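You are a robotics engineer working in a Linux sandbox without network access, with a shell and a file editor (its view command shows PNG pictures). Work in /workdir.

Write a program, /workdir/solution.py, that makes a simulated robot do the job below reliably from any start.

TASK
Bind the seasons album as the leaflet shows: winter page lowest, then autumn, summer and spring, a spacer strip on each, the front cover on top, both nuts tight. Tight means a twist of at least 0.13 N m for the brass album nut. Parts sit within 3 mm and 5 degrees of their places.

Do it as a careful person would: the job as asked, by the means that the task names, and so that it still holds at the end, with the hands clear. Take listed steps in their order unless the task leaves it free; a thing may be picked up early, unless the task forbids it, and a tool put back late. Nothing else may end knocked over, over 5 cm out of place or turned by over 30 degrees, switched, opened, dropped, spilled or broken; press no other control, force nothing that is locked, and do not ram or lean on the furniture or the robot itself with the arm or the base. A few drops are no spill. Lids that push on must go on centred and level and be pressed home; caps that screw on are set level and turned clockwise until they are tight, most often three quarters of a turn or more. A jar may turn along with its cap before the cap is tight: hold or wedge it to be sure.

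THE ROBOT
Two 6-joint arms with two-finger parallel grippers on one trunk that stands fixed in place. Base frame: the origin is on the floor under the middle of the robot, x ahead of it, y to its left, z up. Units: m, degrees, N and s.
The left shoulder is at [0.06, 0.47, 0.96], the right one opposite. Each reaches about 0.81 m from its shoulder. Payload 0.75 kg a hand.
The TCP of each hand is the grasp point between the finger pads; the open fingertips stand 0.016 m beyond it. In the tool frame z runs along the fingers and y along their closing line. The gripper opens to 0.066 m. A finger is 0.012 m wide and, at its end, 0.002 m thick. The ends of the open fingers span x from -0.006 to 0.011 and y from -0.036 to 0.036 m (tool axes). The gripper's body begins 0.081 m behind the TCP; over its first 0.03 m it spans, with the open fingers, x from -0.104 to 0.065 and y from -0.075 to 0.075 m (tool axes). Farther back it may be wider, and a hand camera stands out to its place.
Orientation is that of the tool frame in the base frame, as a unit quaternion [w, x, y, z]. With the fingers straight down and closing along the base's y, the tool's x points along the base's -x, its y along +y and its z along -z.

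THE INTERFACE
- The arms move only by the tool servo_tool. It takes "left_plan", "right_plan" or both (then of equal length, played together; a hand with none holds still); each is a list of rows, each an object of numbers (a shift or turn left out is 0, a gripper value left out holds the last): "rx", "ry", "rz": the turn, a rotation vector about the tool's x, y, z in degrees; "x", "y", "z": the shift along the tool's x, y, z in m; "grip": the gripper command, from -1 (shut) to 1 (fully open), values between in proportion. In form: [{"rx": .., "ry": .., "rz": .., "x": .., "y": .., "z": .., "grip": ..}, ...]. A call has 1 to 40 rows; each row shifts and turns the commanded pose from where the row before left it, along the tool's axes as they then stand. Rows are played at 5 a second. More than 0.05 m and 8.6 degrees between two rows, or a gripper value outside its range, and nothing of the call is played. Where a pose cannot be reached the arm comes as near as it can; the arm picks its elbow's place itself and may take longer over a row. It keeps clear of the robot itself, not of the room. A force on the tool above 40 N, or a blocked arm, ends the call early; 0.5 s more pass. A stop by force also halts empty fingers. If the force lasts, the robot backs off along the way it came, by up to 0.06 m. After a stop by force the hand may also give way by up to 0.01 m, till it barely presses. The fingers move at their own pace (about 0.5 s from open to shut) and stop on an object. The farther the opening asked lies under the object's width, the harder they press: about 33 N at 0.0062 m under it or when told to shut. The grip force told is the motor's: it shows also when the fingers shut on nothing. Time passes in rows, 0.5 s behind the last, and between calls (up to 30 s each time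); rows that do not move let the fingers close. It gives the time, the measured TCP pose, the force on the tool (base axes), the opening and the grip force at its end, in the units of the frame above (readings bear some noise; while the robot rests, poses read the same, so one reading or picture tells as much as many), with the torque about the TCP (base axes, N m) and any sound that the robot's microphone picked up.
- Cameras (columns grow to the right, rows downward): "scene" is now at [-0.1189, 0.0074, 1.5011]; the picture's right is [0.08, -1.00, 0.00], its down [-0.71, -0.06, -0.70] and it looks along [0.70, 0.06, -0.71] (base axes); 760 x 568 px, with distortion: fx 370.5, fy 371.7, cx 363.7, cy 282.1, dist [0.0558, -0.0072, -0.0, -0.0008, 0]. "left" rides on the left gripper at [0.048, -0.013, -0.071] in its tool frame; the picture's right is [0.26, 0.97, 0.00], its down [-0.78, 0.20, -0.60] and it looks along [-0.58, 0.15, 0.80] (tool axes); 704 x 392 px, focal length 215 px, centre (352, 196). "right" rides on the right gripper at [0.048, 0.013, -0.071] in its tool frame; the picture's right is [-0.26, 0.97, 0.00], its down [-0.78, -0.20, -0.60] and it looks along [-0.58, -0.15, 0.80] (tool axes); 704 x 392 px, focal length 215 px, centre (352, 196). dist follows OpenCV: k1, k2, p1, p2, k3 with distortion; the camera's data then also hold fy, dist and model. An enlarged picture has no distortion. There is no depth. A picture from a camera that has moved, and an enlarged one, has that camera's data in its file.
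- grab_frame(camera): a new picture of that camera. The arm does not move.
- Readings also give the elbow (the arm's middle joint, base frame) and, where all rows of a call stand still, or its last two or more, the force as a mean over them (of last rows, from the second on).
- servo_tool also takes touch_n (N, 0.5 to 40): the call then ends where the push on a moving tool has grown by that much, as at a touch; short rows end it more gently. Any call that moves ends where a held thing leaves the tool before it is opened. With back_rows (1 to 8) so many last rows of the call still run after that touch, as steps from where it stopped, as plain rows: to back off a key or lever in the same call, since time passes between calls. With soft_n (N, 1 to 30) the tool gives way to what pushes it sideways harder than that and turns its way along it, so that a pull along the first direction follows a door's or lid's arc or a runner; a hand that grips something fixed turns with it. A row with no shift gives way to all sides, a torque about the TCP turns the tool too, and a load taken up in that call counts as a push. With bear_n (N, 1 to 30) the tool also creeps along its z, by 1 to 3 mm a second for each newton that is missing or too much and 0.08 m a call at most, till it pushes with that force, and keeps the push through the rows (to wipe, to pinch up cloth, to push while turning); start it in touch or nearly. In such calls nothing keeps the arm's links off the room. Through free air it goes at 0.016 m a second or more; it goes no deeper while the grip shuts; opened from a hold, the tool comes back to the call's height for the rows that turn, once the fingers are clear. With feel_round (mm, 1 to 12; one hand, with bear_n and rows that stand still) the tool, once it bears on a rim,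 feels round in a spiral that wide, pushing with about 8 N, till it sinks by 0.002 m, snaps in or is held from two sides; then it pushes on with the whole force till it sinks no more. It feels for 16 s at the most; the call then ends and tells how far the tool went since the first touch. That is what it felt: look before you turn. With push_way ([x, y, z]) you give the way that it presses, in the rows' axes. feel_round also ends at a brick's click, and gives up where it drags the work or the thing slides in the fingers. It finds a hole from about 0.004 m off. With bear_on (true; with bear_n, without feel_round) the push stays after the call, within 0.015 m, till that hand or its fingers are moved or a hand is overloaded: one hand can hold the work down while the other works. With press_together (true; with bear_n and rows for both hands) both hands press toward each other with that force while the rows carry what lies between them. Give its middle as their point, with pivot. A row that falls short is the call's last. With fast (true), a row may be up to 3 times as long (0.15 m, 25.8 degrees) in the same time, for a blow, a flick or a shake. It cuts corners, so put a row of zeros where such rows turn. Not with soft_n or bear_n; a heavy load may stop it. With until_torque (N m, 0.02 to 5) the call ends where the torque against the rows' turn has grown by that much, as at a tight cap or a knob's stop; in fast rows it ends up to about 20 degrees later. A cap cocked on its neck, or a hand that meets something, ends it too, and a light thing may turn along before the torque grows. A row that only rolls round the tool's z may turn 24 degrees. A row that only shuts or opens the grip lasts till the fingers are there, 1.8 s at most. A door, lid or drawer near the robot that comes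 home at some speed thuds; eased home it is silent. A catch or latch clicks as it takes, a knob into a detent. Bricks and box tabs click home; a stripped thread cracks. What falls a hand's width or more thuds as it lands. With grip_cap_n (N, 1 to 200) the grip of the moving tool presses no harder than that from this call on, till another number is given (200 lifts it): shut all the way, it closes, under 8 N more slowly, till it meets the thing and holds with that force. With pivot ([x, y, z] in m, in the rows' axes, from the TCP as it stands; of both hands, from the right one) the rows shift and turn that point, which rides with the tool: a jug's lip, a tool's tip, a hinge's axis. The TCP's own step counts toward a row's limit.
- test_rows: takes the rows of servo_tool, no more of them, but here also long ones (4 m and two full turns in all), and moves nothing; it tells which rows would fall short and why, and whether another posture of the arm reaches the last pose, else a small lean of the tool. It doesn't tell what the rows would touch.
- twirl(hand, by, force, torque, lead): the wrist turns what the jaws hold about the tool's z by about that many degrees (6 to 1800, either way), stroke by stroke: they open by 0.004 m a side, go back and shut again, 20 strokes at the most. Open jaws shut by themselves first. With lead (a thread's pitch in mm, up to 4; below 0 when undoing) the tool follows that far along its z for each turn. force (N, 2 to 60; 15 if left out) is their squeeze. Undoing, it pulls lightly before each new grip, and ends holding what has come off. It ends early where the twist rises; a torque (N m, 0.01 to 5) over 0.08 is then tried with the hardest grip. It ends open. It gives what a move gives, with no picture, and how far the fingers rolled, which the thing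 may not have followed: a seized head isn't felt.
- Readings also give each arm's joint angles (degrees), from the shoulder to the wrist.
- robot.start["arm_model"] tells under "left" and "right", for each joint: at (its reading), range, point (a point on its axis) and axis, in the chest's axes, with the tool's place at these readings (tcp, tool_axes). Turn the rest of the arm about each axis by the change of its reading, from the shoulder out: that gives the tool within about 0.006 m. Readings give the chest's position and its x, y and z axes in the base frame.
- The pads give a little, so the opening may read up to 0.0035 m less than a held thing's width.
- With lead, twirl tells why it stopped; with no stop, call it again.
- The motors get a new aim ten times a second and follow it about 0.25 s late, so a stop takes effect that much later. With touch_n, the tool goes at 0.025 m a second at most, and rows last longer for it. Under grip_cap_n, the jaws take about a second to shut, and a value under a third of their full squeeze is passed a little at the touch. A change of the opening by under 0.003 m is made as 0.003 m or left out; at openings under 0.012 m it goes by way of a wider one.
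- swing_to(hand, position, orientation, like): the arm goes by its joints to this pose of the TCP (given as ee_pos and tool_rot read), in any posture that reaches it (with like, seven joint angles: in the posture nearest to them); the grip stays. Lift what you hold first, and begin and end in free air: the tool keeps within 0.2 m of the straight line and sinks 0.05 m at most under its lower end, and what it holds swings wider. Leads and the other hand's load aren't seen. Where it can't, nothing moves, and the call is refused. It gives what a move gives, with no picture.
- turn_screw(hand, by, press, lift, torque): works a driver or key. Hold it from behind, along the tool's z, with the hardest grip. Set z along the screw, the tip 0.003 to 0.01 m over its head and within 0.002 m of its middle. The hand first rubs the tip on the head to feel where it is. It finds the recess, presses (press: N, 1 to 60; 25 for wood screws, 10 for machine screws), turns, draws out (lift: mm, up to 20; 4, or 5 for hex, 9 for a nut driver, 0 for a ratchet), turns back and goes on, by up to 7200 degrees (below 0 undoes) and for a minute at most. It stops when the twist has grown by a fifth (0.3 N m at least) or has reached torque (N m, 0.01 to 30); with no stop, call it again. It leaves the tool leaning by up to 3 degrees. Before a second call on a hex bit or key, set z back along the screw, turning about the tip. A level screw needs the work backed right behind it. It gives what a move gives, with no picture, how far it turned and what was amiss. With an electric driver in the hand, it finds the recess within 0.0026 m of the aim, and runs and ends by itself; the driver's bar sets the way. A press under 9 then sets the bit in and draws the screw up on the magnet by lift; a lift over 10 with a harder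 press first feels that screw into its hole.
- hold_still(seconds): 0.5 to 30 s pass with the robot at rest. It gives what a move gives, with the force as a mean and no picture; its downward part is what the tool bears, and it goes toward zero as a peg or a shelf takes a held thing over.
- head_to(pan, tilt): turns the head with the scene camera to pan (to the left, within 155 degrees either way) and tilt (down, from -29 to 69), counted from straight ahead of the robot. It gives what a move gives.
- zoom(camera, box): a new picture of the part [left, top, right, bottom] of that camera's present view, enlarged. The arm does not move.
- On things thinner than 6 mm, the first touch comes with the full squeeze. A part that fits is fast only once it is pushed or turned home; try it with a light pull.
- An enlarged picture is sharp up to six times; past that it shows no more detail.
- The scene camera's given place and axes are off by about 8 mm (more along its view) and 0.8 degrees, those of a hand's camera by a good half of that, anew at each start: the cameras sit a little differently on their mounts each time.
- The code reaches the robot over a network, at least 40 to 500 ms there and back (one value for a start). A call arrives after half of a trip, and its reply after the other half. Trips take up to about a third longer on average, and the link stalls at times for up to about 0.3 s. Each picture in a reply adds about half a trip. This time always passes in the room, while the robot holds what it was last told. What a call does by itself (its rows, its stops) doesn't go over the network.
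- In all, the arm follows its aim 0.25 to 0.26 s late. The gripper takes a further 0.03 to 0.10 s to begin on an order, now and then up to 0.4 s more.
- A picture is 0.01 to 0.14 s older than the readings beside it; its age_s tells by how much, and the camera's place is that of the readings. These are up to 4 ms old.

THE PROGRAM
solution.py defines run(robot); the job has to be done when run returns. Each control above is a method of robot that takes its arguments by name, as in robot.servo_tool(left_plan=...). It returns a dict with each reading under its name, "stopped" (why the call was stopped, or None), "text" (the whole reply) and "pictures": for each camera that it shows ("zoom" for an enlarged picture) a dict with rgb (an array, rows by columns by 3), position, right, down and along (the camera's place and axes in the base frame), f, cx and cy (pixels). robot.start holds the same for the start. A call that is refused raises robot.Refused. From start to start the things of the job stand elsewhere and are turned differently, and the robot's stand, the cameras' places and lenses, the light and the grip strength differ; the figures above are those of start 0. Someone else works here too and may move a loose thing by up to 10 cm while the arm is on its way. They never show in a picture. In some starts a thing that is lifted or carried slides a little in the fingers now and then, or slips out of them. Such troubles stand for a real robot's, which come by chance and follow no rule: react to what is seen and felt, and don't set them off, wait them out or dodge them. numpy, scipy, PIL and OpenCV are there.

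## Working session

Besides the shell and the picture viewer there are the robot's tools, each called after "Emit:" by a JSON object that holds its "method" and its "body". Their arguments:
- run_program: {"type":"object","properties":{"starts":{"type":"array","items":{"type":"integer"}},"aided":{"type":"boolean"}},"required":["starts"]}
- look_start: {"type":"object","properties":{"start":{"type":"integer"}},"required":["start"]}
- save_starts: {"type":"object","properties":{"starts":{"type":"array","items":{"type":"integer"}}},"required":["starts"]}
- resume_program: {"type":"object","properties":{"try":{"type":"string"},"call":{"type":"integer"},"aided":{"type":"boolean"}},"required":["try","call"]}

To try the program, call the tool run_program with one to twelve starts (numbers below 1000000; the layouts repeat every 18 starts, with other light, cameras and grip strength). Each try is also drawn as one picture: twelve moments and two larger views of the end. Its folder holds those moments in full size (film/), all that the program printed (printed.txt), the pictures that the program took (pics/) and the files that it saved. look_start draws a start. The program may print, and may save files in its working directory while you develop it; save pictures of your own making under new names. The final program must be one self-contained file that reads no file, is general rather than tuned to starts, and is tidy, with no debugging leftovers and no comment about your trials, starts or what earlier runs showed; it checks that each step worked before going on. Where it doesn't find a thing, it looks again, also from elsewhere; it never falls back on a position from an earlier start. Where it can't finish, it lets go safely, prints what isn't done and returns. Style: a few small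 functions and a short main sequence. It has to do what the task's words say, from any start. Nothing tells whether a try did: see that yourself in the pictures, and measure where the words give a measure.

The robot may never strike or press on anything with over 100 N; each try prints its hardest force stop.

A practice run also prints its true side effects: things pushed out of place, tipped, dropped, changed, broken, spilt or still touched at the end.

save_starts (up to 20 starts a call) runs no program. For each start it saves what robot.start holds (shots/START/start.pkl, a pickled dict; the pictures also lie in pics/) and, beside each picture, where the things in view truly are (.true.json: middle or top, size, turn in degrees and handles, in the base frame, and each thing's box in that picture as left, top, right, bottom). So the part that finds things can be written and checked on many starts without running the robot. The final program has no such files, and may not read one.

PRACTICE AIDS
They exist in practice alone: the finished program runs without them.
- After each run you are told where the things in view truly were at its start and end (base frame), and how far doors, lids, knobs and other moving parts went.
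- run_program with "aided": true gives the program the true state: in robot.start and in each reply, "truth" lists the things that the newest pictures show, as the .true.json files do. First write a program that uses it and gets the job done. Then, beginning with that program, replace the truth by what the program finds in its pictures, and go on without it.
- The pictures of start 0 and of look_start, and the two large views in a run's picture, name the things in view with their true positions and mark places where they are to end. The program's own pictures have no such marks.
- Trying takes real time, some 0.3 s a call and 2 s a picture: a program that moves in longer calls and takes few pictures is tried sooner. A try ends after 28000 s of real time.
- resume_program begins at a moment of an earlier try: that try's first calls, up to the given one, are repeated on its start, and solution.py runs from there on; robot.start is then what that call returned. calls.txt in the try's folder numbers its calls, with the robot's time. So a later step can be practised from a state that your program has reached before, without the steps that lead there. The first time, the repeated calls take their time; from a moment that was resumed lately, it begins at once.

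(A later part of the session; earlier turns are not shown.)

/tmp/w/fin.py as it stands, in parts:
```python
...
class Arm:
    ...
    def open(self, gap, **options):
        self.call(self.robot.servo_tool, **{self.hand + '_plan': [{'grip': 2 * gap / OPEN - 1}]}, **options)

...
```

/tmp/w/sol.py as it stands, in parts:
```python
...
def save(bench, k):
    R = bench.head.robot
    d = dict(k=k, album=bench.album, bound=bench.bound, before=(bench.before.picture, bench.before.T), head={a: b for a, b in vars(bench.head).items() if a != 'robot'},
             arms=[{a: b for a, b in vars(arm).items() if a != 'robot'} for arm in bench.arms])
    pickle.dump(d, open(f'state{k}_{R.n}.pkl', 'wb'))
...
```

Emit:
{"method": "run_program", "body": {"starts": [216,217,218,219,220,221,222,223,224,225,226,227]}}

```text
start 216: the program ran to its end; ended at 2100 s after 914 calls; force stops 0; side effects: none; picture: runs/043_start216/film.png
truly, at the start (base frame, m): winter page middle [0.494, 0.385, 0.763], turned -90.0 degrees; spacer strip middle [0.606, -0.085, 0.753], turned -90.0 degrees; autumn page middle [0.606, 0.22, 0.763], turned -90.0 degrees; spacer strip middle [0.606, -0.14, 0.753], turned -90.0 degrees; summer page middle [0.606, 0.385, 0.763], turned -90.0 degrees; spacer strip middle [0.606, -0.195, 0.753], turned -90.0 degrees; spring page middle [0.494, -0.12, 0.763], turned -90.0 degrees; spacer strip middle [0.606, -0.25, 0.753], turned -90.0 degrees; album front cover middle [0.477, 0.161, 0.763], turned 97.0 degrees; brass album nut middle [0.504, -0.24, 0.754], turned -90.0 degrees; brass album nut middle [0.492, -0.288, 0.754], turned 77.0 degrees; half-made scrapbook page middle [0.54, -0.645, 0.74], its own corners [[0.456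, -0.58, 0.74], [0.474, -0.729, 0.74], [0.623, -0.711, 0.74], [0.605, -0.562, 0.74]], 100% lying open; album board middle [0.546, 0.05, 0.748], turned -90.0 degrees; album back cover middle [0.606, 0.05, 0.782], turned -90.0 degrees; ink pad middle [0.77, 0.47, 0.748], turned -90.0 degrees; album leaflet middle [0.774, 0.11, 0.876], turned -90.0 degrees
truly, at the end (base frame, m): winter page middle [0.606, 0.049, 0.759], turned -91.0 degrees; spacer strip middle [0.607, 0.105, 0.772], turned -91.0 degrees; autumn page middle [0.607, 0.049, 0.771], turned -91.0 degrees; spacer strip middle [0.607, 0.105, 0.796], turned -91.0 degrees; summer page middle [0.606, 0.049, 0.783], turned -91.0 degrees; spacer strip middle [0.607, 0.105, 0.784], turned -91.0 degrees; spring page middle [0.607, 0.049, 0.795], turned -91.0 degrees; spacer strip middle [0.607, 0.105, 0.76], turned -91.0 degrees; album front cover middle [0.607, 0.049, 0.808], turned -90.0 degrees; brass album nut middle [0.637, 0.105, 0.81], turned 14.0 degrees; brass album nut middle [0.577, 0.105, 0.81], turned 148.0 degrees; half-made scrapbook page middle [0.54, -0.645, 0.74], its own corners [[0.456, -0.58, 0.74], [0.474, -0.729, 0.74], [0.623, -0.711, 0.74], [0.605, -0.562, 0.74]], 100% lying open; card offcut middle [0.475, 0.74, 0.741], turned -125.0 degrees
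Once more, as the strip is not where it should be.
Once more, as the strip is not where it should be.
Once more, as the strip is not where it should be.
The album is bound.

start 217: the program ran to its end; ended at 2064 s after 1305 calls; force stops 0; side effects: none; picture: runs/043_start217/film.png
truly, at the start (base frame, m): winter page middle [0.394, 0.335, 0.763], turned -90.0 degrees; spacer strip middle [0.506, -0.135, 0.753], turned -90.0 degrees; autumn page middle [0.506, 0.17, 0.763], turned -90.0 degrees; spacer strip middle [0.506, -0.19, 0.753], turned -90.0 degrees; summer page middle [0.506, 0.335, 0.763], turned -90.0 degrees; spacer strip middle [0.506, -0.245, 0.753], turned -90.0 degrees; spring page middle [0.394, -0.17, 0.763], turned -90.0 degrees; spacer strip middle [0.506, -0.3, 0.753], turned -90.0 degrees; album front cover middle [0.394, 0.17, 0.764], turned -90.0 degrees; brass album nut middle [0.404, -0.29, 0.754], turned -90.0 degrees; brass album nut middle [0.404, -0.35, 0.754], turned -90.0 degrees; album board middle [0.446, 0.0, 0.748], turned -90.0 degrees; album back cover middle [0.506, 0.0, 0.782], turned -90.0 degrees; album leaflet middle [0.674, 0.06, 0.876], turned -90.0 degrees
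truly, at the end (base frame, m): winter page middle [0.509, 0.001, 0.759], turned -90.0 degrees; spacer strip middle [0.509, 0.057, 0.76], turned 90.0 degrees; autumn page middle [0.509, 0.001, 0.771], turned -90.0 degrees; spacer strip middle [0.509, 0.057, 0.772], turned 90.0 degrees; summer page middle [0.509, 0.001, 0.783], turned -90.0 degrees; spacer strip middle [0.509, 0.057, 0.784], turned 90.0 degrees; spring page middle [0.509, 0.001, 0.795], turned -90.0 degrees; spacer strip middle [0.51, 0.057, 0.796], turned 90.0 degrees; album front cover middle [0.509, 0.002, 0.808], turned -90.0 degrees; brass album nut middle [0.572, 0.034, 0.754], turned -72.0 degrees; brass album nut middle [0.539, 0.057, 0.81], turned 100.0 degrees; card offcut middle [0.375, 0.69, 0.741], turned -125.0 degrees; chipboard tag middle [0.594, -0.47, 0.8], turned -90.0 degrees; half-made scrapbook page middle [0.44, -0.695, 0.74], its own corners [[0.356, -0.63, 0.74], [0.374, -0.779, 0.74], [0.523, -0.761, 0.74], [0.505, -0.612, 0.74]], 100% lying open; glitter jar middle [0.47, 0.71, 0.768], turned -80.0 degrees; chipboard tag middle [0.616, -0.47, 0.8], turned -90.0 degrees
Once more, as the nut did not go over the posts.
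Once more, as no nut is to be seen.
Once more, as no nut is to be seen.
Once more, as no nut is to be seen.
Once more, as no nut is to be seen.
Once more, as no nut is to be seen.
Once more, as no nut is to be seen.
Once more, as no nut is to be seen.
Once more, as no nut is to be seen.
Once more, as no nut is to be seen.
Once more, as no nut is to be seen.
Once more, as no nut is to be seen.
Once more, as no nut is to be seen.
Not finished, as the nut could not be put on. Still to do: nut.

start 218: the program ran to its end; ended at 1761 s after 826 calls; force stops 0; side effects: none; picture: runs/043_start218/film.png
truly, at the start (base frame, m): winter page middle [0.344, 0.335, 0.763], turned -90.0 degrees; spacer strip middle [0.456, -0.135, 0.753], turned -90.0 degrees; autumn page middle [0.456, 0.17, 0.763], turned -90.0 degrees; spacer strip middle [0.456, -0.19, 0.753], turned -90.0 degrees; summer page middle [0.456, 0.335, 0.763], turned -90.0 degrees; spacer strip middle [0.456, -0.245, 0.753], turned -90.0 degrees; spring page middle [0.344, -0.17, 0.763], turned -90.0 degrees; spacer strip middle [0.447, -0.319, 0.753], turned -45.0 degrees; album front cover middle [0.344, 0.17, 0.764], turned -90.0 degrees; brass album nut middle [0.354, -0.29, 0.754], turned -90.0 degrees; brass album nut middle [0.354, -0.35, 0.754], turned -90.0 degrees; album board middle [0.396, 0.0, 0.748], turned -90.0 degrees; ink pad middle [0.62, 0.42, 0.748], turned -90.0 degrees; album leaflet middle [0.624, 0.06, 0.876], turned -90.0 degrees; album back cover middle [0.456, 0.0, 0.782], turned -90.0 degrees; note card middle [0.567, 0.57, 0.741], turned -90.0 degrees
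truly, at the end (base frame, m): winter page middle [0.456, 0.0, 0.759], turned -90.0 degrees; spacer strip middle [0.457, 0.056, 0.772], turned 90.0 degrees; autumn page middle [0.457, 0.0, 0.771], turned -90.0 degrees; spacer strip middle [0.457, 0.056, 0.784], turned 90.0 degrees; summer page middle [0.457, 0.0, 0.783], turned -90.0 degrees; spacer strip middle [0.457, 0.056, 0.796], turned 90.0 degrees; spring page middle [0.456, 0.0, 0.795], turned -90.0 degrees; spacer strip middle [0.456, 0.056, 0.76], turned 90.0 degrees; album front cover middle [0.456, 0.0, 0.808], turned -90.0 degrees; brass album nut middle [0.427, 0.056, 0.81], turned 177.0 degrees; brass album nut middle [0.487, 0.056, 0.81], turned 3.0 degrees; chipboard tag middle [0.545, -0.47, 0.8], turned -90.0 degrees; chipboard tag middle [0.567, -0.47, 0.8], turned -90.0 degrees; card offcut middle [0.325, 0.69, 0.741], turned -125.0 degrees; glitter jar middle [0.42, 0.71, 0.768], turned -80.0 degrees; half-made scrapbook page middle [0.39, -0.695, 0.74], its own corners [[0.306, -0.63, 0.74], [0.325, -0.779, 0.74], [0.474, -0.76, 0.74], [0.455, -0.611, 0.74]], 100% lying open
The album is bound.

start 219: the program ran to its end; ended at 1706 s after 804 calls; force stops 0; side effects: none; picture: runs/043_start219/film.png
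truly, at the start (base frame, m): winter page middle [0.394, 0.285, 0.763], turned -90.0 degrees; spacer strip middle [0.506, -0.185, 0.753], turned -90.0 degrees; autumn page middle [0.506, 0.12, 0.763], turned -90.0 degrees; spacer strip middle [0.506, -0.24, 0.753], turned -90.0 degrees; summer page middle [0.506, 0.285, 0.763], turned -90.0 degrees; spacer strip middle [0.506, -0.295, 0.753], turned -90.0 degrees; spring page middle [0.394, -0.22, 0.763], turned -90.0 degrees; spacer strip middle [0.506, -0.35, 0.753], turned -90.0 degrees; album front cover middle [0.394, 0.12, 0.764], turned -90.0 degrees; brass album nut middle [0.404, -0.34, 0.754], turned -90.0 degrees; brass album nut middle [0.404, -0.4, 0.754], turned -90.0 degrees; album board middle [0.446, -0.05, 0.748], turned -90.0 degrees; album back cover middle [0.506, -0.05, 0.782], turned -90.0 degrees; album leaflet middle [0.674, 0.01, 0.876], turned -90.0 degrees; word stamp middle [0.62, -0.28, 0.777], turned -90.0 degrees; craft mat middle [0.67, -0.03, 0.741], turned -90.0 degrees
truly, at the end (base frame, m): winter page middle [0.506, -0.05, 0.759], turned -90.0 degrees; spacer strip middle [0.507, 0.006, 0.76], turned -91.0 degrees; autumn page middle [0.507, -0.05, 0.771], turned -90.0 degrees; spacer strip middle [0.507, 0.006, 0.772], turned -90.0 degrees; summer page middle [0.506, -0.05, 0.783], turned -91.0 degrees; spacer strip middle [0.507, 0.006, 0.784], turned -91.0 degrees; spring page middle [0.507, -0.05, 0.795], turned -90.0 degrees; spacer strip middle [0.507, 0.006, 0.796], turned -90.0 degrees; album front cover middle [0.507, -0.05, 0.808], turned -90.0 degrees; brass album nut middle [0.537, 0.005, 0.81], turned -164.0 degrees; brass album nut middle [0.477, 0.006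, 0.81], turned 5.0 degrees; card offcut middle [0.375, 0.64, 0.741], turned -125.0 degrees; glitter jar middle [0.47, 0.66, 0.768], turned -80.0 degrees; chipboard tag middle [0.594, -0.52, 0.8], turned -90.0 degrees; glue bottle middle [0.55, 0.65, 0.8], turned -110.0 degrees; chipboard tag middle [0.616, -0.52, 0.8], turned -90.0 degrees
The album is bound.

start 220: the program ran to its end; ended at 2079 s after 986 calls; force stops 0; side effects: none; picture: runs/043_start220/film.png
truly, at the start (base frame, m): winter page middle [0.444, 0.285, 0.763], turned -90.0 degrees; spacer strip middle [0.556, -0.185, 0.753], turned -90.0 degrees; autumn page middle [0.556, 0.12, 0.763], turned -90.0 degrees; spacer strip middle [0.556, -0.24, 0.753], turned -90.0 degrees; summer page middle [0.556, 0.285, 0.763], turned -90.0 degrees; spacer strip middle [0.556, -0.295, 0.753], turned -90.0 degrees; spring page middle [0.444, -0.22, 0.763], turned -90.0 degrees; spacer strip middle [0.556, -0.35, 0.753], turned -90.0 degrees; album front cover middle [0.444, 0.12, 0.764], turned -90.0 degrees; brass album nut middle [0.436, -0.344, 0.754], turned 14.0 degrees; brass album nut middle [0.454, -0.4, 0.754], turned -90.0 degrees; album board middle [0.496, -0.05, 0.748], turned -90.0 degrees; album back cover middle [0.556, -0.05, 0.782], turned -90.0 degrees; album leaflet middle [0.724, 0.01, 0.876], turned -90.0 degrees
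truly, at the end (base frame, m): winter page middle [0.558, -0.05, 0.759], turned -90.0 degrees; spacer strip middle [0.558, 0.006, 0.784], turned 90.0 degrees; autumn page middle [0.558, -0.05, 0.771], turned -90.0 degrees; spacer strip middle [0.558, 0.006, 0.76], turned 90.0 degrees; summer page middle [0.558, -0.05, 0.783], turned -90.0 degrees; spacer strip middle [0.558, 0.006, 0.772], turned 90.0 degrees; spring page middle [0.558, -0.05, 0.795], turned -90.0 degrees; spacer strip middle [0.558, 0.006, 0.796], turned 90.0 degrees; album front cover middle [0.557, -0.05, 0.808], turned -91.0 degrees; brass album nut middle [0.528, 0.006, 0.81], turned 85.0 degrees; brass album nut middle [0.588, 0.005, 0.81], turned -148.0 degrees; card offcut middle [0.425, 0.64, 0.741], turned -125.0 degrees; glitter jar middle [0.52, 0.66, 0.768], turned -80.0 degrees; chipboard tag middle [0.644, -0.52, 0.8], turned -90.0 degrees; glue bottle middle [0.6, 0.65, 0.8], turned -110.0 degrees; half-made scrapbook page middle [0.49, -0.745, 0.74], its own corners [[0.406, -0.68, 0.74], [0.424, -0.829, 0.74], [0.573, -0.811, 0.74], [0.555, -0.662, 0.74]], 100% lying open
Once more, as the strip is not where it should be.
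The album is bound.

start 221: the program ran to its end; ended at 1738 s after 764 calls; force stops 0; side effects: none; picture: runs/043_start221/film.png
truly, at the start (base frame, m): winter page middle [0.394, 0.485, 0.763], turned -90.0 degrees; spacer strip middle [0.506, 0.015, 0.753], turned -90.0 degrees; autumn page middle [0.506, 0.32, 0.763], turned -90.0 degrees; spacer strip middle [0.506, -0.04, 0.753], turned -90.0 degrees; summer page middle [0.506, 0.485, 0.763], turned -90.0 degrees; spacer strip middle [0.506, -0.095, 0.753], turned -90.0 degrees; spring page middle [0.394, -0.02, 0.763], turned -90.0 degrees; spacer strip middle [0.506, -0.15, 0.753], turned -90.0 degrees; album front cover middle [0.394, 0.32, 0.764], turned -90.0 degrees; brass album nut middle [0.404, -0.14, 0.754], turned -90.0 degrees; brass album nut middle [0.407, -0.177, 0.754], turned -90.0 degrees; album board middle [0.446, 0.15, 0.748], turned -90.0 degrees; album back cover middle [0.506, 0.15, 0.782], turned -90.0 degrees; word stamp middle [0.62, -0.08, 0.777], turned -90.0 degrees; word stamp middle [0.62, -0.18, 0.777], turned -90.0 degrees; album leaflet middle [0.674, 0.21, 0.876], turned -90.0 degrees
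truly, at the end (base frame, m): winter page middle [0.506, 0.15, 0.759], turned -90.0 degrees; spacer strip middle [0.506, 0.206, 0.76], turned -90.0 degrees; autumn page middle [0.506, 0.15, 0.771], turned -90.0 degrees; spacer strip middle [0.506, 0.206, 0.796], turned 90.0 degrees; summer page middle [0.505, 0.15, 0.783], turned -90.0 degrees; spacer strip middle [0.506, 0.206, 0.772], turned -90.0 degrees; spring page middle [0.506, 0.15, 0.795], turned -90.0 degrees; spacer strip middle [0.506, 0.206, 0.784], turned -90.0 degrees; album front cover middle [0.506, 0.15, 0.808], turned -90.0 degrees; brass album nut middle [0.536, 0.206, 0.81], turned -127.0 degrees; brass album nut middle [0.476, 0.206, 0.81], turned 8.0 degrees; half-made scrapbook page middle [0.44, -0.545, 0.74], its own corners [[0.356, -0.48, 0.74], [0.374, -0.629, 0.74], [0.523, -0.611, 0.74], [0.505, -0.462, 0.74]], 100% lying open; flat card middle [0.609, -0.49, 0.8], turned 0.0 degrees; flat card middle [0.631, -0.49, 0.8], turned 0.0 degrees; flat card middle [0.647, -0.49, 0.8], turned 180.0 degrees; chipboard tag middle [0.594, -0.32, 0.8], turned -90.0 degrees
Once more, as the nut is not where it should be.
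The album is bound.

start 222: the program ran to its end; ended at 1739 s after 743 calls; force stops 0; side effects: none; picture: runs/043_start222/film.png
truly, at the start (base frame, m): winter page middle [0.344, 0.285, 0.763], turned -90.0 degrees; spacer strip middle [0.456, -0.185, 0.753], turned -90.0 degrees; autumn page middle [0.456, 0.12, 0.763], turned -90.0 degrees; spacer strip middle [0.456, -0.24, 0.753], turned -90.0 degrees; summer page middle [0.456, 0.285, 0.763], turned -90.0 degrees; spacer strip middle [0.456, -0.295, 0.753], turned -90.0 degrees; spring page middle [0.344, -0.22, 0.763], turned -90.0 degrees; spacer strip middle [0.456, -0.35, 0.753], turned -90.0 degrees; album front cover middle [0.344, 0.12, 0.764], turned -90.0 degrees; brass album nut middle [0.354, -0.34, 0.754], turned -90.0 degrees; brass album nut middle [0.354, -0.4, 0.754], turned -90.0 degrees; album board middle [0.396, -0.05, 0.748], turned -90.0 degrees; album back cover middle [0.456, -0.05, 0.782], turned -90.0 degrees; album leaflet middle [0.624, 0.01, 0.876], turned -90.0 degrees; word stamp middle [0.57, -0.28, 0.777], turned -90.0 degrees; craft mat middle [0.62, -0.03, 0.741], turned -90.0 degrees
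truly, at the end (base frame, m): winter page middle [0.457, -0.05, 0.759], turned -90.0 degrees; spacer strip middle [0.457, 0.006, 0.76], turned -90.0 degrees; autumn page middle [0.456, -0.05, 0.771], turned -90.0 degrees; spacer strip middle [0.457, 0.006, 0.772], turned -90.0 degrees; summer page middle [0.456, -0.05, 0.783], turned -90.0 degrees; spacer strip middle [0.457, 0.006, 0.784], turned -90.0 degrees; spring page middle [0.456, -0.05, 0.795], turned -90.0 degrees; spacer strip middle [0.457, 0.006, 0.796], turned -91.0 degrees; album front cover middle [0.457, -0.05, 0.808], turned -91.0 degrees; brass album nut middle [0.487, 0.005, 0.81], turned 167.0 degrees; brass album nut middle [0.427, 0.006, 0.81], turned -172.0 degrees; card offcut middle [0.325, 0.64, 0.741], turned -125.0 degrees; glitter jar middle [0.42, 0.66, 0.768], turned -80.0 degrees; chipboard tag middle [0.544, -0.52, 0.8], turned -90.0 degrees; glue bottle middle [0.5, 0.65, 0.8], turned -110.0 degrees; chipboard tag middle [0.566, -0.52, 0.8], turned -90.0 degrees
Once more, as the fingers missed the strip.
The album is bound.

start 223: the program ran to its end; ended at 1625 s after 745 calls; force stops 0; side effects: none; picture: runs/043_start223/film.png
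truly, at the start (base frame, m): winter page middle [0.344, 0.385, 0.763], turned -90.0 degrees; spacer strip middle [0.456, -0.085, 0.753], turned -90.0 degrees; autumn page middle [0.456, 0.22, 0.763], turned -90.0 degrees; spacer strip middle [0.456, -0.131, 0.753], turned -94.0 degrees; summer page middle [0.456, 0.385, 0.763], turned -90.0 degrees; spacer strip middle [0.456, -0.195, 0.753], turned -90.0 degrees; spring page middle [0.344, -0.12, 0.763], turned -90.0 degrees; spacer strip middle [0.456, -0.25, 0.753], turned -90.0 degrees; album front cover middle [0.344, 0.22, 0.764], turned -90.0 degrees; brass album nut middle [0.354, -0.24, 0.754], turned -90.0 degrees; brass album nut middle [0.354, -0.3, 0.754], turned -90.0 degrees; album board middle [0.396, 0.05, 0.748], turned -90.0 degrees; album back cover middle [0.456, 0.05, 0.782], turned -90.0 degrees; album leaflet middle [0.624, 0.11, 0.876], turned -90.0 degrees; word stamp middle [0.57, -0.18, 0.777], turned -90.0 degrees; word stamp middle [0.57, -0.28, 0.777], turned -90.0 degrees
truly, at the end (base frame, m): winter page middle [0.457, 0.05, 0.759], turned -90.0 degrees; spacer strip middle [0.457, 0.106, 0.76], turned 90.0 degrees; autumn page middle [0.457, 0.05, 0.771], turned -90.0 degrees; spacer strip middle [0.457, 0.106, 0.772], turned 90.0 degrees; summer page middle [0.457, 0.05, 0.783], turned -90.0 degrees; spacer strip middle [0.456, 0.106, 0.784], turned 90.0 degrees; spring page middle [0.457, 0.05, 0.795], turned -90.0 degrees; spacer strip middle [0.457, 0.106, 0.796], turned 90.0 degrees; album front cover middle [0.457, 0.05, 0.808], turned -90.0 degrees; brass album nut middle [0.486, 0.106, 0.81], turned -168.0 degrees; brass album nut middle [0.426, 0.106, 0.81],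 turned 174.0 degrees; half-made scrapbook page middle [0.39, -0.645, 0.74], its own corners [[0.306, -0.58, 0.74], [0.324, -0.729, 0.74], [0.473, -0.71, 0.74], [0.455, -0.562, 0.74]], 100% lying open; chipboard tag middle [0.544, -0.42, 0.8], turned -90.0 degrees; flat card middle [0.559, -0.59, 0.8], turned 0.0 degrees; chipboard tag middle [0.566, -0.42, 0.8], turned -90.0 degrees; flat card middle [0.581, -0.59, 0.8], turned 0.0 degrees
The album is bound.

start 224: the program ran to its end; ended at 1972 s after 818 calls; force stops 0; side effects: none; picture: runs/043_start224/film.png
truly, at the start (base frame, m): winter page middle [0.344, 0.335, 0.763], turned -90.0 degrees; spacer strip middle [0.456, -0.135, 0.753], turned -90.0 degrees; autumn page middle [0.456, 0.17, 0.763], turned -90.0 degrees; spacer strip middle [0.456, -0.19, 0.753], turned -90.0 degrees; summer page middle [0.456, 0.335, 0.763], turned -90.0 degrees; spacer strip middle [0.456, -0.245, 0.753], turned -90.0 degrees; spring page middle [0.344, -0.17, 0.763], turned -90.0 degrees; spacer strip middle [0.456, -0.3, 0.753], turned -90.0 degrees; album front cover middle [0.344, 0.17, 0.764], turned -90.0 degrees; brass album nut middle [0.354, -0.29, 0.754], turned -90.0 degrees; brass album nut middle [0.354, -0.35, 0.754], turned -90.0 degrees; album board middle [0.396, 0.0, 0.748], turned -90.0 degrees; album back cover middle [0.456, 0.0, 0.782], turned -90.0 degrees; album leaflet middle [0.624, 0.06, 0.876], turned -90.0 degrees; word stamp middle [0.57, -0.23, 0.777], turned -90.0 degrees; ink pad middle [0.62, 0.42, 0.748], turned -90.0 degrees
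truly, at the end (base frame, m): winter page middle [0.456, -0.001, 0.759], turned -90.0 degrees; spacer strip middle [0.457, 0.055, 0.76], turned 90.0 degrees; autumn page middle [0.457, -0.001, 0.771], turned -90.0 degrees; spacer strip middle [0.457, 0.055, 0.772], turned 90.0 degrees; summer page middle [0.456, -0.001, 0.783], turned -91.0 degrees; spacer strip middle [0.457, 0.055, 0.784], turned 89.0 degrees; spring page middle [0.456, -0.001, 0.795], turned -91.0 degrees; spacer strip middle [0.457, 0.056, 0.796], turned 89.0 degrees; album front cover middle [0.457, 0.0, 0.808], turned -91.0 degrees; brass album nut middle [0.487, 0.055, 0.81], turned 171.0 degrees; brass album nut middle [0.427, 0.056, 0.81], turned 21.0 degrees; chipboard tag middle [0.544, -0.47, 0.8], turned -90.0 degrees; card offcut middle [0.325, 0.69, 0.741], turned -125.0 degrees; chipboard tag middle [0.566, -0.47, 0.8], turned -90.0 degrees; glitter jar middle [0.42, 0.71, 0.768], turned -80.0 degrees; half-made scrapbook page middle [0.39, -0.695, 0.74], its own corners [[0.306, -0.63, 0.74], [0.324, -0.779, 0.74], [0.473, -0.76, 0.74], [0.455, -0.612, 0.74]], 100% lying open
The album is bound.

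start 225: the program ran to its end; ended at 1676 s after 789 calls; force stops 0; side effects: none; picture: runs/043_start225/film.png
truly, at the start (base frame, m): winter page middle [0.394, 0.435, 0.763], turned -90.0 degrees; spacer strip middle [0.506, -0.035, 0.753], turned -90.0 degrees; autumn page middle [0.506, 0.27, 0.763], turned -90.0 degrees; spacer strip middle [0.506, -0.09, 0.753], turned -90.0 degrees; summer page middle [0.506, 0.435, 0.763], turned -90.0 degrees; spacer strip middle [0.506, -0.145, 0.753], turned -90.0 degrees; spring page middle [0.394, -0.07, 0.763], turned -90.0 degrees; spacer strip middle [0.512, -0.216, 0.753], turned -82.0 degrees; album front cover middle [0.394, 0.27, 0.764], turned -90.0 degrees; brass album nut middle [0.404, -0.19, 0.754], turned -90.0 degrees; brass album nut middle [0.42, -0.242, 0.754], turned -95.0 degrees; album board middle [0.446, 0.1, 0.748], turned -90.0 degrees; album back cover middle [0.506, 0.1, 0.782], turned -90.0 degrees; album leaflet middle [0.674, 0.16, 0.876], turned -90.0 degrees; word stamp middle [0.62, -0.13, 0.777], turned -90.0 degrees
truly, at the end (base frame, m): winter page middle [0.506, 0.1, 0.759], turned -91.0 degrees; spacer strip middle [0.507, 0.156, 0.796], turned 90.0 degrees; autumn page middle [0.506, 0.1, 0.771], turned -91.0 degrees; spacer strip middle [0.507, 0.156, 0.784], turned 89.0 degrees; summer page middle [0.506, 0.1, 0.783], turned -91.0 degrees; spacer strip middle [0.507, 0.156, 0.772], turned -91.0 degrees; spring page middle [0.506, 0.1, 0.795], turned -90.0 degrees; spacer strip middle [0.507, 0.155, 0.76], turned -90.0 degrees; album front cover middle [0.506, 0.1, 0.808], turned -91.0 degrees; brass album nut middle [0.537, 0.155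, 0.81], turned -25.0 degrees; brass album nut middle [0.477, 0.156, 0.81], turned -140.0 degrees; half-made scrapbook page middle [0.44, -0.595, 0.74], its own corners [[0.356, -0.53, 0.74], [0.374, -0.679, 0.74], [0.523, -0.661, 0.74], [0.505, -0.512, 0.74]], 100% lying open; flat card middle [0.609, -0.54, 0.8], turned 0.0 degrees; chipboard tag middle [0.594, -0.37, 0.8], turned -90.0 degrees; flat card middle [0.631, -0.54, 0.8], turned 0.0 degrees; chipboard tag middle [0.616, -0.37, 0.8], turned -90.0 degrees
The album is bound.

start 226: the program ran to its end; ended at 1631 s after 757 calls; force stops 0; side effects: none; picture: runs/043_start226/film.png
truly, at the start (base frame, m): winter page middle [0.294, 0.285, 0.763], turned -90.0 degrees; spacer strip middle [0.406, -0.185, 0.753], turned -90.0 degrees; autumn page middle [0.406, 0.12, 0.763], turned -90.0 degrees; spacer strip middle [0.406, -0.24, 0.753], turned -90.0 degrees; summer page middle [0.406, 0.285, 0.763], turned -90.0 degrees; spacer strip middle [0.406, -0.295, 0.753], turned -90.0 degrees; spring page middle [0.294, -0.22, 0.763], turned -90.0 degrees; spacer strip middle [0.406, -0.35, 0.753], turned -90.0 degrees; album front cover middle [0.294, 0.12, 0.764], turned -90.0 degrees; brass album nut middle [0.304, -0.34, 0.754], turned -90.0 degrees; brass album nut middle [0.304, -0.4, 0.754], turned -90.0 degrees; album board middle [0.346, -0.05, 0.748], turned -90.0 degrees; album back cover middle [0.406, -0.05, 0.782], turned -90.0 degrees; album leaflet middle [0.574, 0.01, 0.876], turned -90.0 degrees; word stamp middle [0.52, -0.28, 0.777], turned -90.0 degrees; ink pad middle [0.57, 0.37, 0.748], turned -90.0 degrees
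truly, at the end (base frame, m): winter page middle [0.407, -0.051, 0.759], turned -90.0 degrees; spacer strip middle [0.407, 0.005, 0.76], turned -90.0 degrees; autumn page middle [0.407, -0.051, 0.771], turned -90.0 degrees; spacer strip middle [0.407, 0.005, 0.772], turned -90.0 degrees; summer page middle [0.407, -0.051, 0.783], turned -90.0 degrees; spacer strip middle [0.407, 0.005, 0.784], turned -90.0 degrees; spring page middle [0.407, -0.051, 0.795], turned -90.0 degrees; spacer strip middle [0.408, 0.005, 0.796], turned -90.0 degrees; album front cover middle [0.407, -0.05, 0.808], turned -90.0 degrees; brass album nut middle [0.437, 0.005, 0.81], turned 143.0 degrees; brass album nut middle [0.377, 0.005, 0.81], turned 167.0 degrees; chipboard tag middle [0.494, -0.52, 0.8], turned -90.0 degrees; chipboard tag middle [0.516, -0.52, 0.8], turned -90.0 degrees; glitter jar middle [0.37, 0.66, 0.768], turned -80.0 degrees; glue bottle middle [0.45, 0.65, 0.8], turned -110.0 degrees; card offcut middle [0.275, 0.64, 0.741], turned -125.0 degrees
Once more, as the strip is not where it should be.
The album is bound.

start 227: the program ran to its end; ended at 2014 s after 905 calls; force stops 0; side effects: none; picture: runs/043_start227/film.png
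truly, at the start (base frame, m): winter page middle [0.444, 0.285, 0.763], turned -90.0 degrees; spacer strip middle [0.556, -0.185, 0.753], turned -90.0 degrees; autumn page middle [0.556, 0.12, 0.763], turned -90.0 degrees; spacer strip middle [0.556, -0.24, 0.753], turned -90.0 degrees; summer page middle [0.556, 0.285, 0.763], turned -90.0 degrees; spacer strip middle [0.556, -0.295, 0.753], turned -90.0 degrees; spring page middle [0.444, -0.22, 0.763], turned -90.0 degrees; spacer strip middle [0.556, -0.35, 0.753], turned -90.0 degrees; album front cover middle [0.444, 0.12, 0.764], turned -90.0 degrees; brass album nut middle [0.454, -0.34, 0.754], turned -90.0 degrees; brass album nut middle [0.454, -0.4, 0.754], turned -90.0 degrees; album board middle [0.496, -0.05, 0.748], turned -90.0 degrees; album back cover middle [0.556, -0.05, 0.782], turned -90.0 degrees; album leaflet middle [0.724, 0.01, 0.876], turned -90.0 degrees
truly, at the end (base frame, m): winter page middle [0.557, -0.05, 0.759], turned -90.0 degrees; spacer strip middle [0.557, 0.006, 0.76], turned 90.0 degrees; autumn page middle [0.556, -0.05, 0.771], turned -90.0 degrees; spacer strip middle [0.558, 0.006, 0.772], turned 90.0 degrees; summer page middle [0.557, -0.05, 0.783], turned -90.0 degrees; spacer strip middle [0.557, 0.006, 0.796], turned 90.0 degrees; spring page middle [0.556, -0.05, 0.795], turned -90.0 degrees; spacer strip middle [0.557, 0.006, 0.784], turned 90.0 degrees; album front cover middle [0.557, -0.05, 0.808], turned -90.0 degrees; brass album nut middle [0.587, 0.005, 0.81], turned -124.0 degrees; brass album nut middle [0.527, 0.006, 0.81], turned -172.0 degrees; card offcut middle [0.425, 0.64, 0.741], turned -125.0 degrees; glitter jar middle [0.52, 0.66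, 0.768], turned -80.0 degrees; chipboard tag middle [0.644, -0.52, 0.8], turned -90.0 degrees; glue bottle middle [0.6, 0.65, 0.8], turned -110.0 degrees; half-made scrapbook page middle [0.49, -0.745, 0.74], its own corners [[0.406, -0.68, 0.74], [0.424, -0.829, 0.74], [0.573, -0.811, 0.74], [0.555, -0.662, 0.74]], 100% lying open
Once more, as the strip is not where it should be.
The album is bound.
```

```bash
cd /workdir; cp solution.py old/solution_043.py; ls runs/043_start217 runs/043_start217/film; ls runs/043_start217/pics | wc -l; cat runs/043_start217/printed.txt | head -5; cut -c1-150 runs/043_start217/calls.txt | sed -n '560,760p'
```

```text
runs/043_start217:
calls.txt
film
film.png
pics
printed.txt
solution.py

runs/043_start217/film:
00_0s.png
01_48s.png
02_122s.png
03_201s.png
04_324s.png
05_512s.png
06_710s.png
07_930s.png
08_1149s.png
09_1425s.png
10_1752s.png
11_2064s.png
738
Once more, as the nut did not go over the posts.
Once more, as no nut is to be seen.
Once more, as no nut is to be seen.
Once more, as no nut is to be seen.
Once more, as no nut is to be seen.
560 1101.5 s servo_tool
561 1102.6 s servo_tool
562 1108.2 s servo_tool
563 1109.3 s servo_tool
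564 1113.4 s servo_tool
565 1114.4 s servo_tool
566 1120.5 s servo_tool
567 1121.6 s servo_tool
568 1125.7 s servo_tool
569 1126.7 s servo_tool
570 1132.4 s servo_tool
571 1133.5 s servo_tool
572 1137.6 s servo_tool
573 1138.6 s servo_tool
574 1143.5 s servo_tool
575 1144.6 s servo_tool
576 1148.7 s servo_tool
577 1149.7 s servo_tool
578 1155.4 s servo_tool
579 1156.3 s servo_tool
580 1160.4 s servo_tool
581 1161.5 s servo_tool
582 1166.0 s servo_tool
583 1167.0 s servo_tool
584 1171.1 s servo_tool
585 1172.2 s servo_tool
586 1177.1 s servo_tool
587 1178.1 s servo_tool
588 1182.2 s servo_tool
589 1183.2 s servo_tool
590 1188.2 s servo_tool
591 1189.3 s servo_tool
592 1193.4 s servo_tool
593 1194.4 s servo_tool
594 1200.1 s servo_tool
595 1201.0 s servo_tool
596 1205.1 s servo_tool
597 1206.1 s servo_tool
598 1213.4 s servo_tool
599 1214.3 s servo_tool
600 1218.4 s servo_tool
601 1219.4 s servo_tool
602 1223.9 s servo_tool
603 1225.0 s servo_tool
604 1229.1 s servo_tool
605 1230.1 s servo_tool
606 1235.9 s servo_tool
607 1237.0 s servo_tool
608 1241.0 s servo_tool
609 1242.1 s servo_tool
610 1246.6 s servo_tool
611 1247.7 s servo_tool
612 1251.8 s servo_tool
613 1252.9 s servo_tool
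614 1258.9 s servo_tool
615 1259.8 s servo_tool
616 1263.9 s servo_tool
617 1265.0 s servo_tool
618 1270.6 s servo_tool
619 1271.5 s servo_tool
620 1275.6 s servo_tool
621 1276.7 s servo_tool
622 1282.7 s servo_tool
623 1283.8 s servo_tool
624 1287.9 s servo_tool
625 1288.9 s servo_tool
626 1295.4 s servo_tool
627 1296.5 s servo_tool
628 1300.6 s servo_tool
629 1301.6 s servo_tool
630 1307.7 s servo_tool
631 1308.8 s servo_tool
632 1313.0 s servo_tool
633 1314.1 s servo_tool
634 1319.8 s servo_tool
635 1320.8 s servo_tool
636 1324.9 s servo_tool
637 1326.0 s servo_tool
638 1332.0 s servo_tool
639 1333.1 s servo_tool
640 1337.2 s servo_tool
641 1338.2 s servo_tool
642 1342.0 s servo_tool
643 1343.1 s servo_tool
644 1346.8 s servo_tool
645 1347.9 s servo_tool
646 1351.7 s servo_tool
647 1352.8 s servo_tool
648 1355.1 s servo_tool
649 1356.2 s servo_tool
650 1358.8 s servo_tool
651 1359.9 s servo_tool
652 1362.2 s servo_tool
653 1363.2 s servo_tool
654 1367.2 s servo_tool
655 1368.3 s servo_tool
656 1370.6 s servo_tool
657 1371.6 s servo_tool
658 1375.9 s servo_tool
659 1377.0 s servo_tool
660 1379.2 s servo_tool
661 1380.3 s servo_tool
662 1383.0 s servo_tool
663 1384.0 s servo_tool
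664 1386.3 s servo_tool
665 1387.4 s servo_tool
666 1390.0 s servo_tool
667 1391.5 s servo_tool
668 1393.4 s servo_tool
669 1396.5 s servo_tool
670 1397.4 s swing_to
671 1399.7 s servo_tool
672 1401.3 s servo_tool
673 1402.4 s servo_tool
674 1405.5 s servo_tool
675 1406.6 s servo_tool
676 1408.8 s servo_tool
677 1409.9 s servo_tool
678 1413.9 s servo_tool
679 1415.0 s servo_tool
680 1417.3 s servo_tool
681 1418.3 s servo_tool
682 1421.8 s servo_tool
683 1422.8 s servo_tool
684 1425.1 s servo_tool
685 1426.2 s servo_tool
686 1430.1 s servo_tool
687 1431.1 s servo_tool
688 1433.4 s servo_tool
689 1434.5 s servo_tool
690 1436.7 s servo_tool
691 1438.2 s servo_tool
692 1440.1 s servo_tool
693 1443.2 s servo_tool
694 1444.1 s swing_to
695 1446.4 s servo_tool
696 1448.0 s servo_tool
697 1449.1 s servo_tool
698 1451.4 s servo_tool
699 1452.5 s servo_tool
700 1454.7 s servo_tool
701 1455.8 s servo_tool
702 1459.3 s servo_tool
703 1460.3 s servo_tool
704 1462.6 s servo_tool
705 1463.7 s servo_tool
706 1467.1 s servo_tool
707 1468.0 s servo_tool
708 1470.3 s servo_tool
709 1471.3 s servo_tool
710 1474.8 s servo_tool
711 1475.9 s servo_tool
712 1478.2 s servo_tool
713 1479.0 s servo_tool
714 1480.7 s servo_tool
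715 1487.0 s servo_tool
716 1487.9 s swing_to
717 1488.0 s zoom
718 1488.4 s zoom
719 1488.7 s zoom
720 1490.0 s servo_tool
721 1491.8 s swing_to
722 1492.9 s hold_still
723 1493.1 s grab_frame
724 1494.8 s swing_to
725 1495.9 s hold_still
726 1496.2 s grab_frame
727 1497.8 s swing_to
728 1499.0 s hold_still
729 1499.2 s grab_frame
730 1500.4 s swing_to
731 1501.6 s hold_still
732 1501.7 s grab_frame
733 1503.3 s swing_to
734 1504.5 s hold_still
735 1504.7 s grab_frame
736 1506.2 s swing_to
737 1507.4 s hold_still
738 1507.6 s grab_frame
739 1508.8 s swing_to
740 1509.9 s hold_still
741 1510.2 s grab_frame
742 1512.1 s swing_to
743 1513.2 s servo_tool
744 1514.9 s swing_to
745 1516.0 s hold_still
746 1516.2 s grab_frame
747 1517.9 s swing_to
748 1519.0 s hold_still
749 1519.2 s grab_frame
750 1520.8 s swing_to
751 1522.0 s hold_still
752 1522.1 s grab_frame
753 1523.4 s swing_to
754 1524.5 s hold_still
755 1524.7 s grab_frame
756 1526.3 s swing_to
757 1527.4 s hold_still
758 1527.6 s grab_frame
759 1529.2 s swing_to
760 1530.3 s hold_still
```

View /workdir/runs/043_start217/film.png

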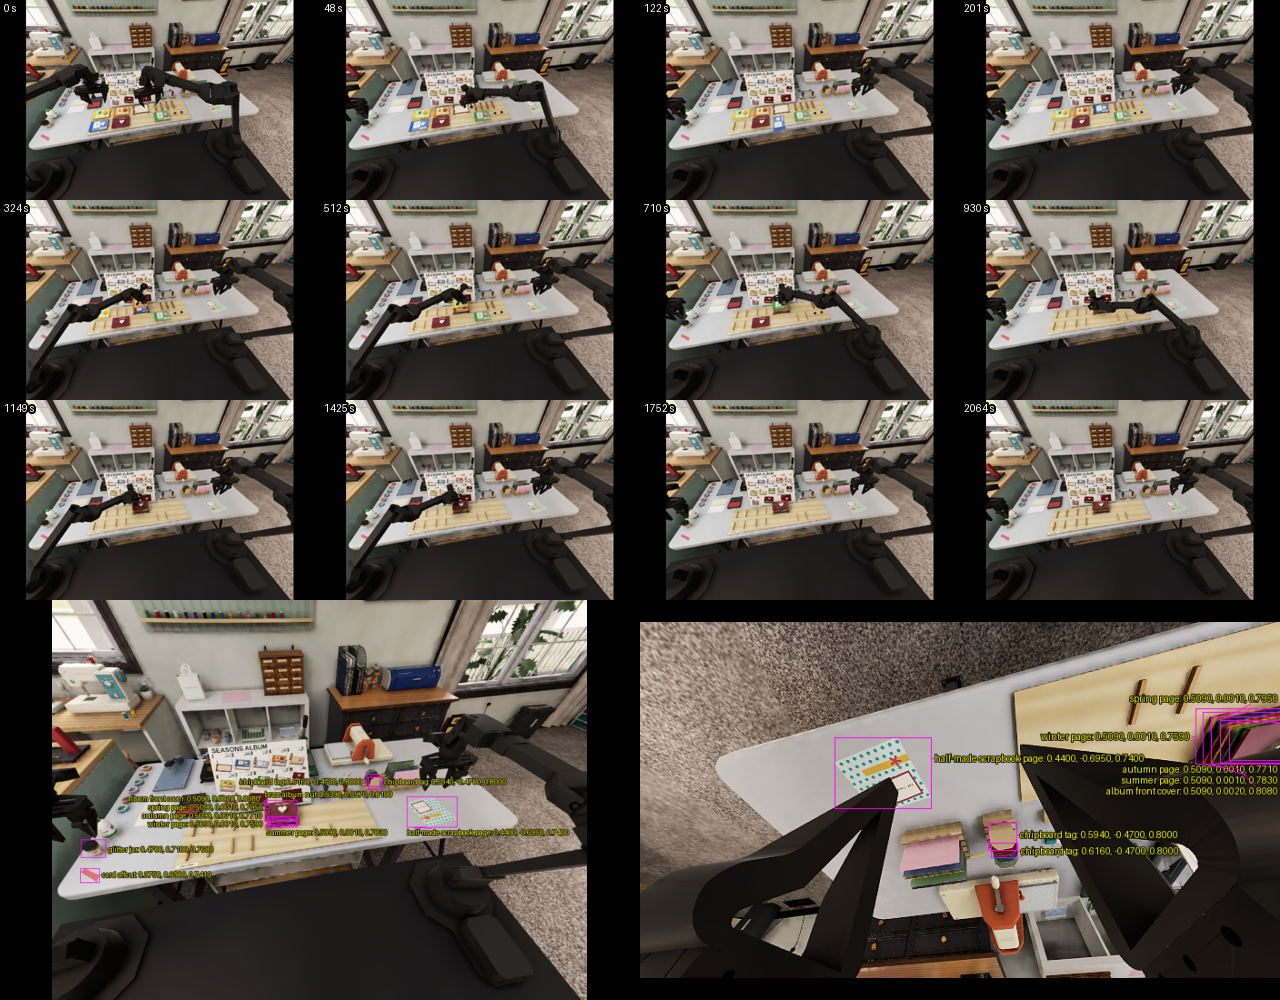

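View /workdir/runs/043_start227/film.png

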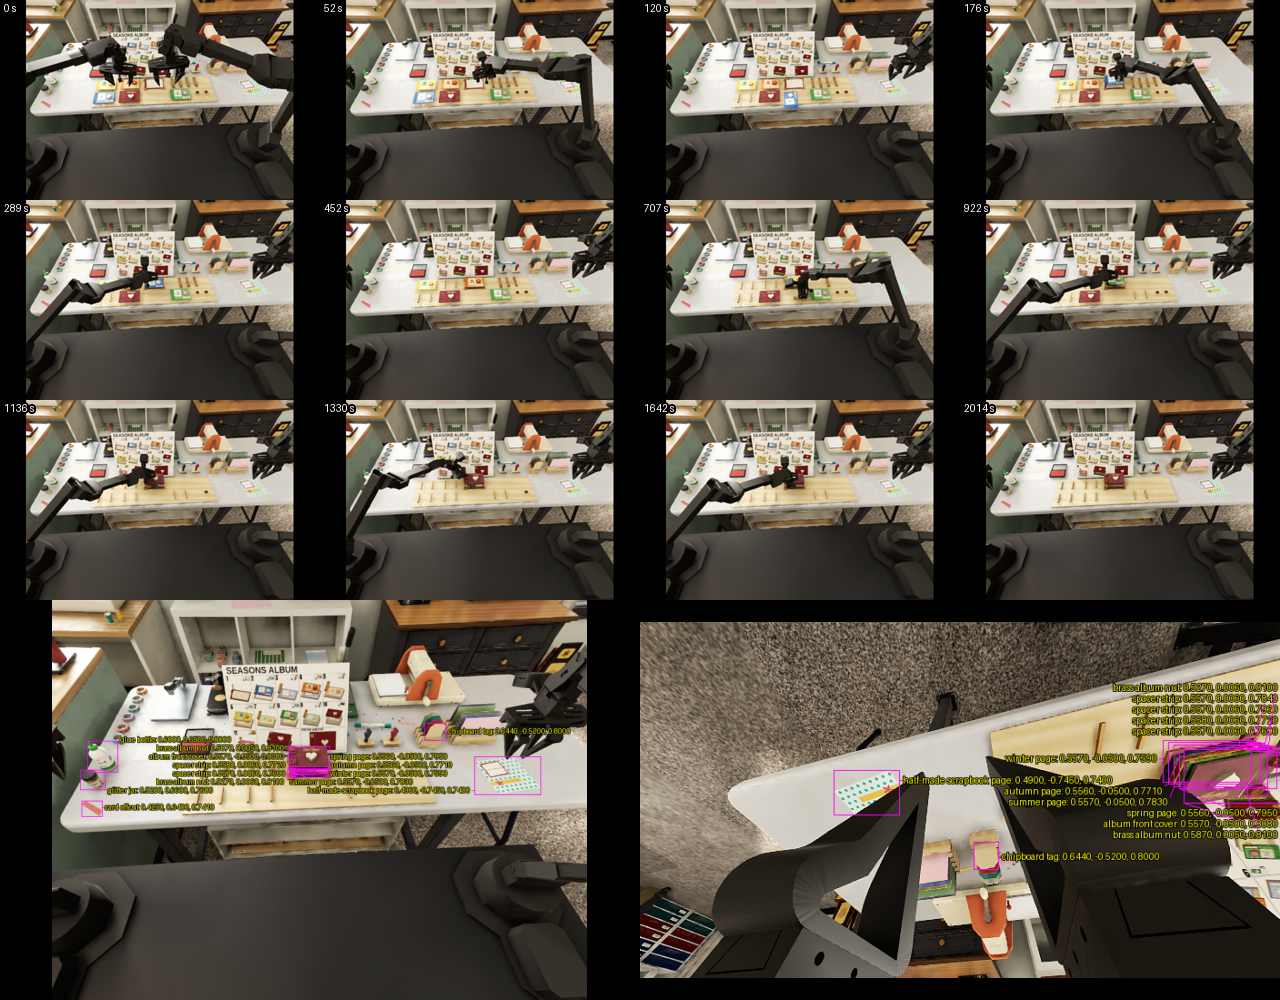

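```bash
cd /workdir/runs/043_start217; ls pics | grep png | awk -F_ '$1>=60 && $1<=175' | tr '\n' ' '; echo; cat pics/$(ls pics | grep json | sed -n 120p) | head -c 600; echo; awk '$2>820 && $2<1065' calls.txt | awk '{printf "%s:%s:%s ", $1,$2,substr($4,1,4)}'; for d in ../043_start2*; do echo $d $(stat -c %y $d/calls.txt | cut -c12-16); done
```

```text
060_right.png 062_zoom.png 064_zoom.png 068_left.png 079_left.png 086_zoom.png 087_zoom.png 088_zoom.png 092_right.png 102_right.png 110_right.png 112_right.png 115_right.png 117_right.png 119_right.png 122_right.png 124_right.png 126_right.png 132_zoom.png 133_zoom.png 134_zoom.png 138_right.png 146_right.png 153_zoom.png 154_zoom.png 155_zoom.png 159_left.png 169_left.png 175_left.png 
{"position": [0.461, 0.1535, 0.8976], "right": [0.8481, 0.5067, -0.155], "down": [0.3338, -0.2836, 0.8989], "along": [0.4116, -0.8142, -0.4097], "f": 215.2, "cx": 352.0, "cy": 196.0, "age_s": 0.048}
419:822.9:serv 420:823.8:swin 421:823.9:zoom 422:824.2:zoom 423:824.5:zoom 424:827.1:serv 425:831.6:serv 426:831.7:grab 427:833.7:serv 428:836.0:serv 429:837.4:serv 430:839.7:serv 431:842.0:serv 432:844.2:serv 433:846.5:serv 434:848.0:serv 435:852.5:serv 436:852.6:grab 437:854.2:serv 438:856.5:serv 439:858.7:serv 440:861.0:serv 441:864.3:serv 442:864.5:grab 443:867.8:serv 444:868.0:grab 445:871.3:serv 446:871.5:grab 447:873.3:serv 448:875.0:serv 449:881.8:serv 450:882.7:swin 451:882.8:zoom 452:883.1:zoom 453:883.4:zoom 454:885.2:serv 455:889.9:serv 456:890.1:grab 457:892.1:serv 458:894.4:serv 459:896.1:serv 460:898.3:serv 461:900.1:serv 462:906.4:serv 463:906.6:grab 464:908.3:serv 465:910.6:serv 466:912.8:serv 467:916.1:serv 468:916.3:grab 469:918.0:serv 470:920.3:serv 471:922.5:serv 472:925.8:serv 473:926.0:grab 474:928.0:serv 475:930.3:serv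 476:932.5:serv 477:934.8:serv 478:938.1:serv 479:938.2:grab 480:939.8:serv 481:942.1:serv 482:944.4:serv 483:946.6:serv 484:949.9:serv 485:950.1:grab 486:951.8:serv 487:954.0:serv 488:956.3:serv 489:959.6:serv 490:959.7:grab 491:961.5:serv 492:962.3:serv 493:969.9:serv 494:970.0:grab 495:972.0:serv 496:973.1:serv 497:974.7:serv 498:981.5:serv 499:982.4:swin 500:982.5:zoom 501:982.9:zoom 502:983.1:zoom 503:985.0:serv 504:990.5:serv 505:990.7:grab 506:992.6:serv 507:994.9:serv 508:997.2:serv 509:998.9:serv 510:1001.1:serv 511:1003.4:serv 512:1004.5:serv 513:1008.8:serv 514:1008.9:grab 515:1010.5:serv 516:1012.8:serv 517:1015.1:serv 518:1018.4:serv 519:1018.5:grab 520:1019.6:serv 521:1021.3:serv 522:1026.8:serv 523:1027.7:swin 524:1027.9:zoom 525:1028.2:zoom 526:1028.4:zoom 527:1030.0:serv 528:1034.5:serv 529:1034.7:grab 530:1036.8:serv 531:1039.1:serv 532:1040.5:serv 533:1042.8:serv 534:1043.9:serv 535:1050.2:serv 536:1050.4:grab 537:1051.9:serv 538:1054.2:serv 539:1056.5:serv 540:1058.8:serv 541:1062.1:serv 542:1062.3:grab 543:1063.6:serv ../043_start216 00:00
../043_start217 00:00
../043_start218 00:00
../043_start219 00:00
../043_start220 00:00
../043_start221 00:00
../043_start222 00:00
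../043_start223 00:00
../043_start224 00:00
../043_start225 00:00
../043_start226 00:00
../043_start227 00:00
```

```bash
cd /workdir/runs/043_start217; python3 - <<'EOF'
from PIL import Image, ImageDraw
import glob
ims=[]
for n in (456,463,468,473,479,485,490,494,500,502,505,514):
    f=glob.glob(f'pics/{n}_*.png')[0]; im=Image.open(f).convert('RGB')
    if 'zoom' not in f: im=im.crop((170,60,520,330))
    im=im.resize((466,360),Image.LANCZOS); ImageDraw.Draw(im).text((5,5),f,fill='yellow'); ims.append(im)
M=Image.new('RGB',(466*4,360*3))
for k,im in enumerate(ims): M.paste(im,(466*(k%4),360*(k//4)))
M.save('/workdir/v/f217.png')
EOF
```

```text
Traceback (most recent call last):
  File "<stdin>", line 5, in <module>
IndexError: list index out of range
```

View /workdir/v/f217.png

```text
The path /workdir/v/f217.png does not exist. Please provide a valid path.
```

```bash
cd /workdir/runs/043_start217; ls pics | grep png | awk -F_ '$1+0>=425 && $1+0<=560' | sort -n | tr '\n' ' '; python3 - <<'EOF'
from PIL import Image, ImageDraw
import glob
fs=sorted([f for f in glob.glob('pics/*.png') if 455<=int(f[5:].split('_')[0])<=525], key=lambda f:int(f[5:].split('_')[0]))[:16]
ims=[]
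for f in fs:
    im=Image.open(f).convert('RGB')
    if 'zoom' not in f: im=im.crop((170,60,520,330))
    im=im.resize((440,340),Image.LANCZOS); ImageDraw.Draw(im).text((5,5),f,fill='yellow'); ims.append(im)
M=Image.new('RGB',(440*4,340*4))
for k,im in enumerate(ims): M.paste(im,(440*(k%4),340*(k//4)))
M.save('/workdir/v/f217.png')
EOF
```

```text
432_right.png 438_zoom.png 439_zoom.png 440_zoom.png 443_left.png 451_left.png 456_left.png 458_left.png 460_left.png 464_left.png 469_zoom.png 470_zoom.png 471_zoom.png 475_left.png 485_left.png 491_left.png 493_left.png 495_left.png 501_zoom.png 502_zoom.png 503_zoom.png 506_right.png 513_right.png 518_right.png 523_right.png 530_right.png 536_right.png 541_right.png 545_right.png 552_zoom.png 553_zoom.png 554_zoom.png 557_left.png 
```

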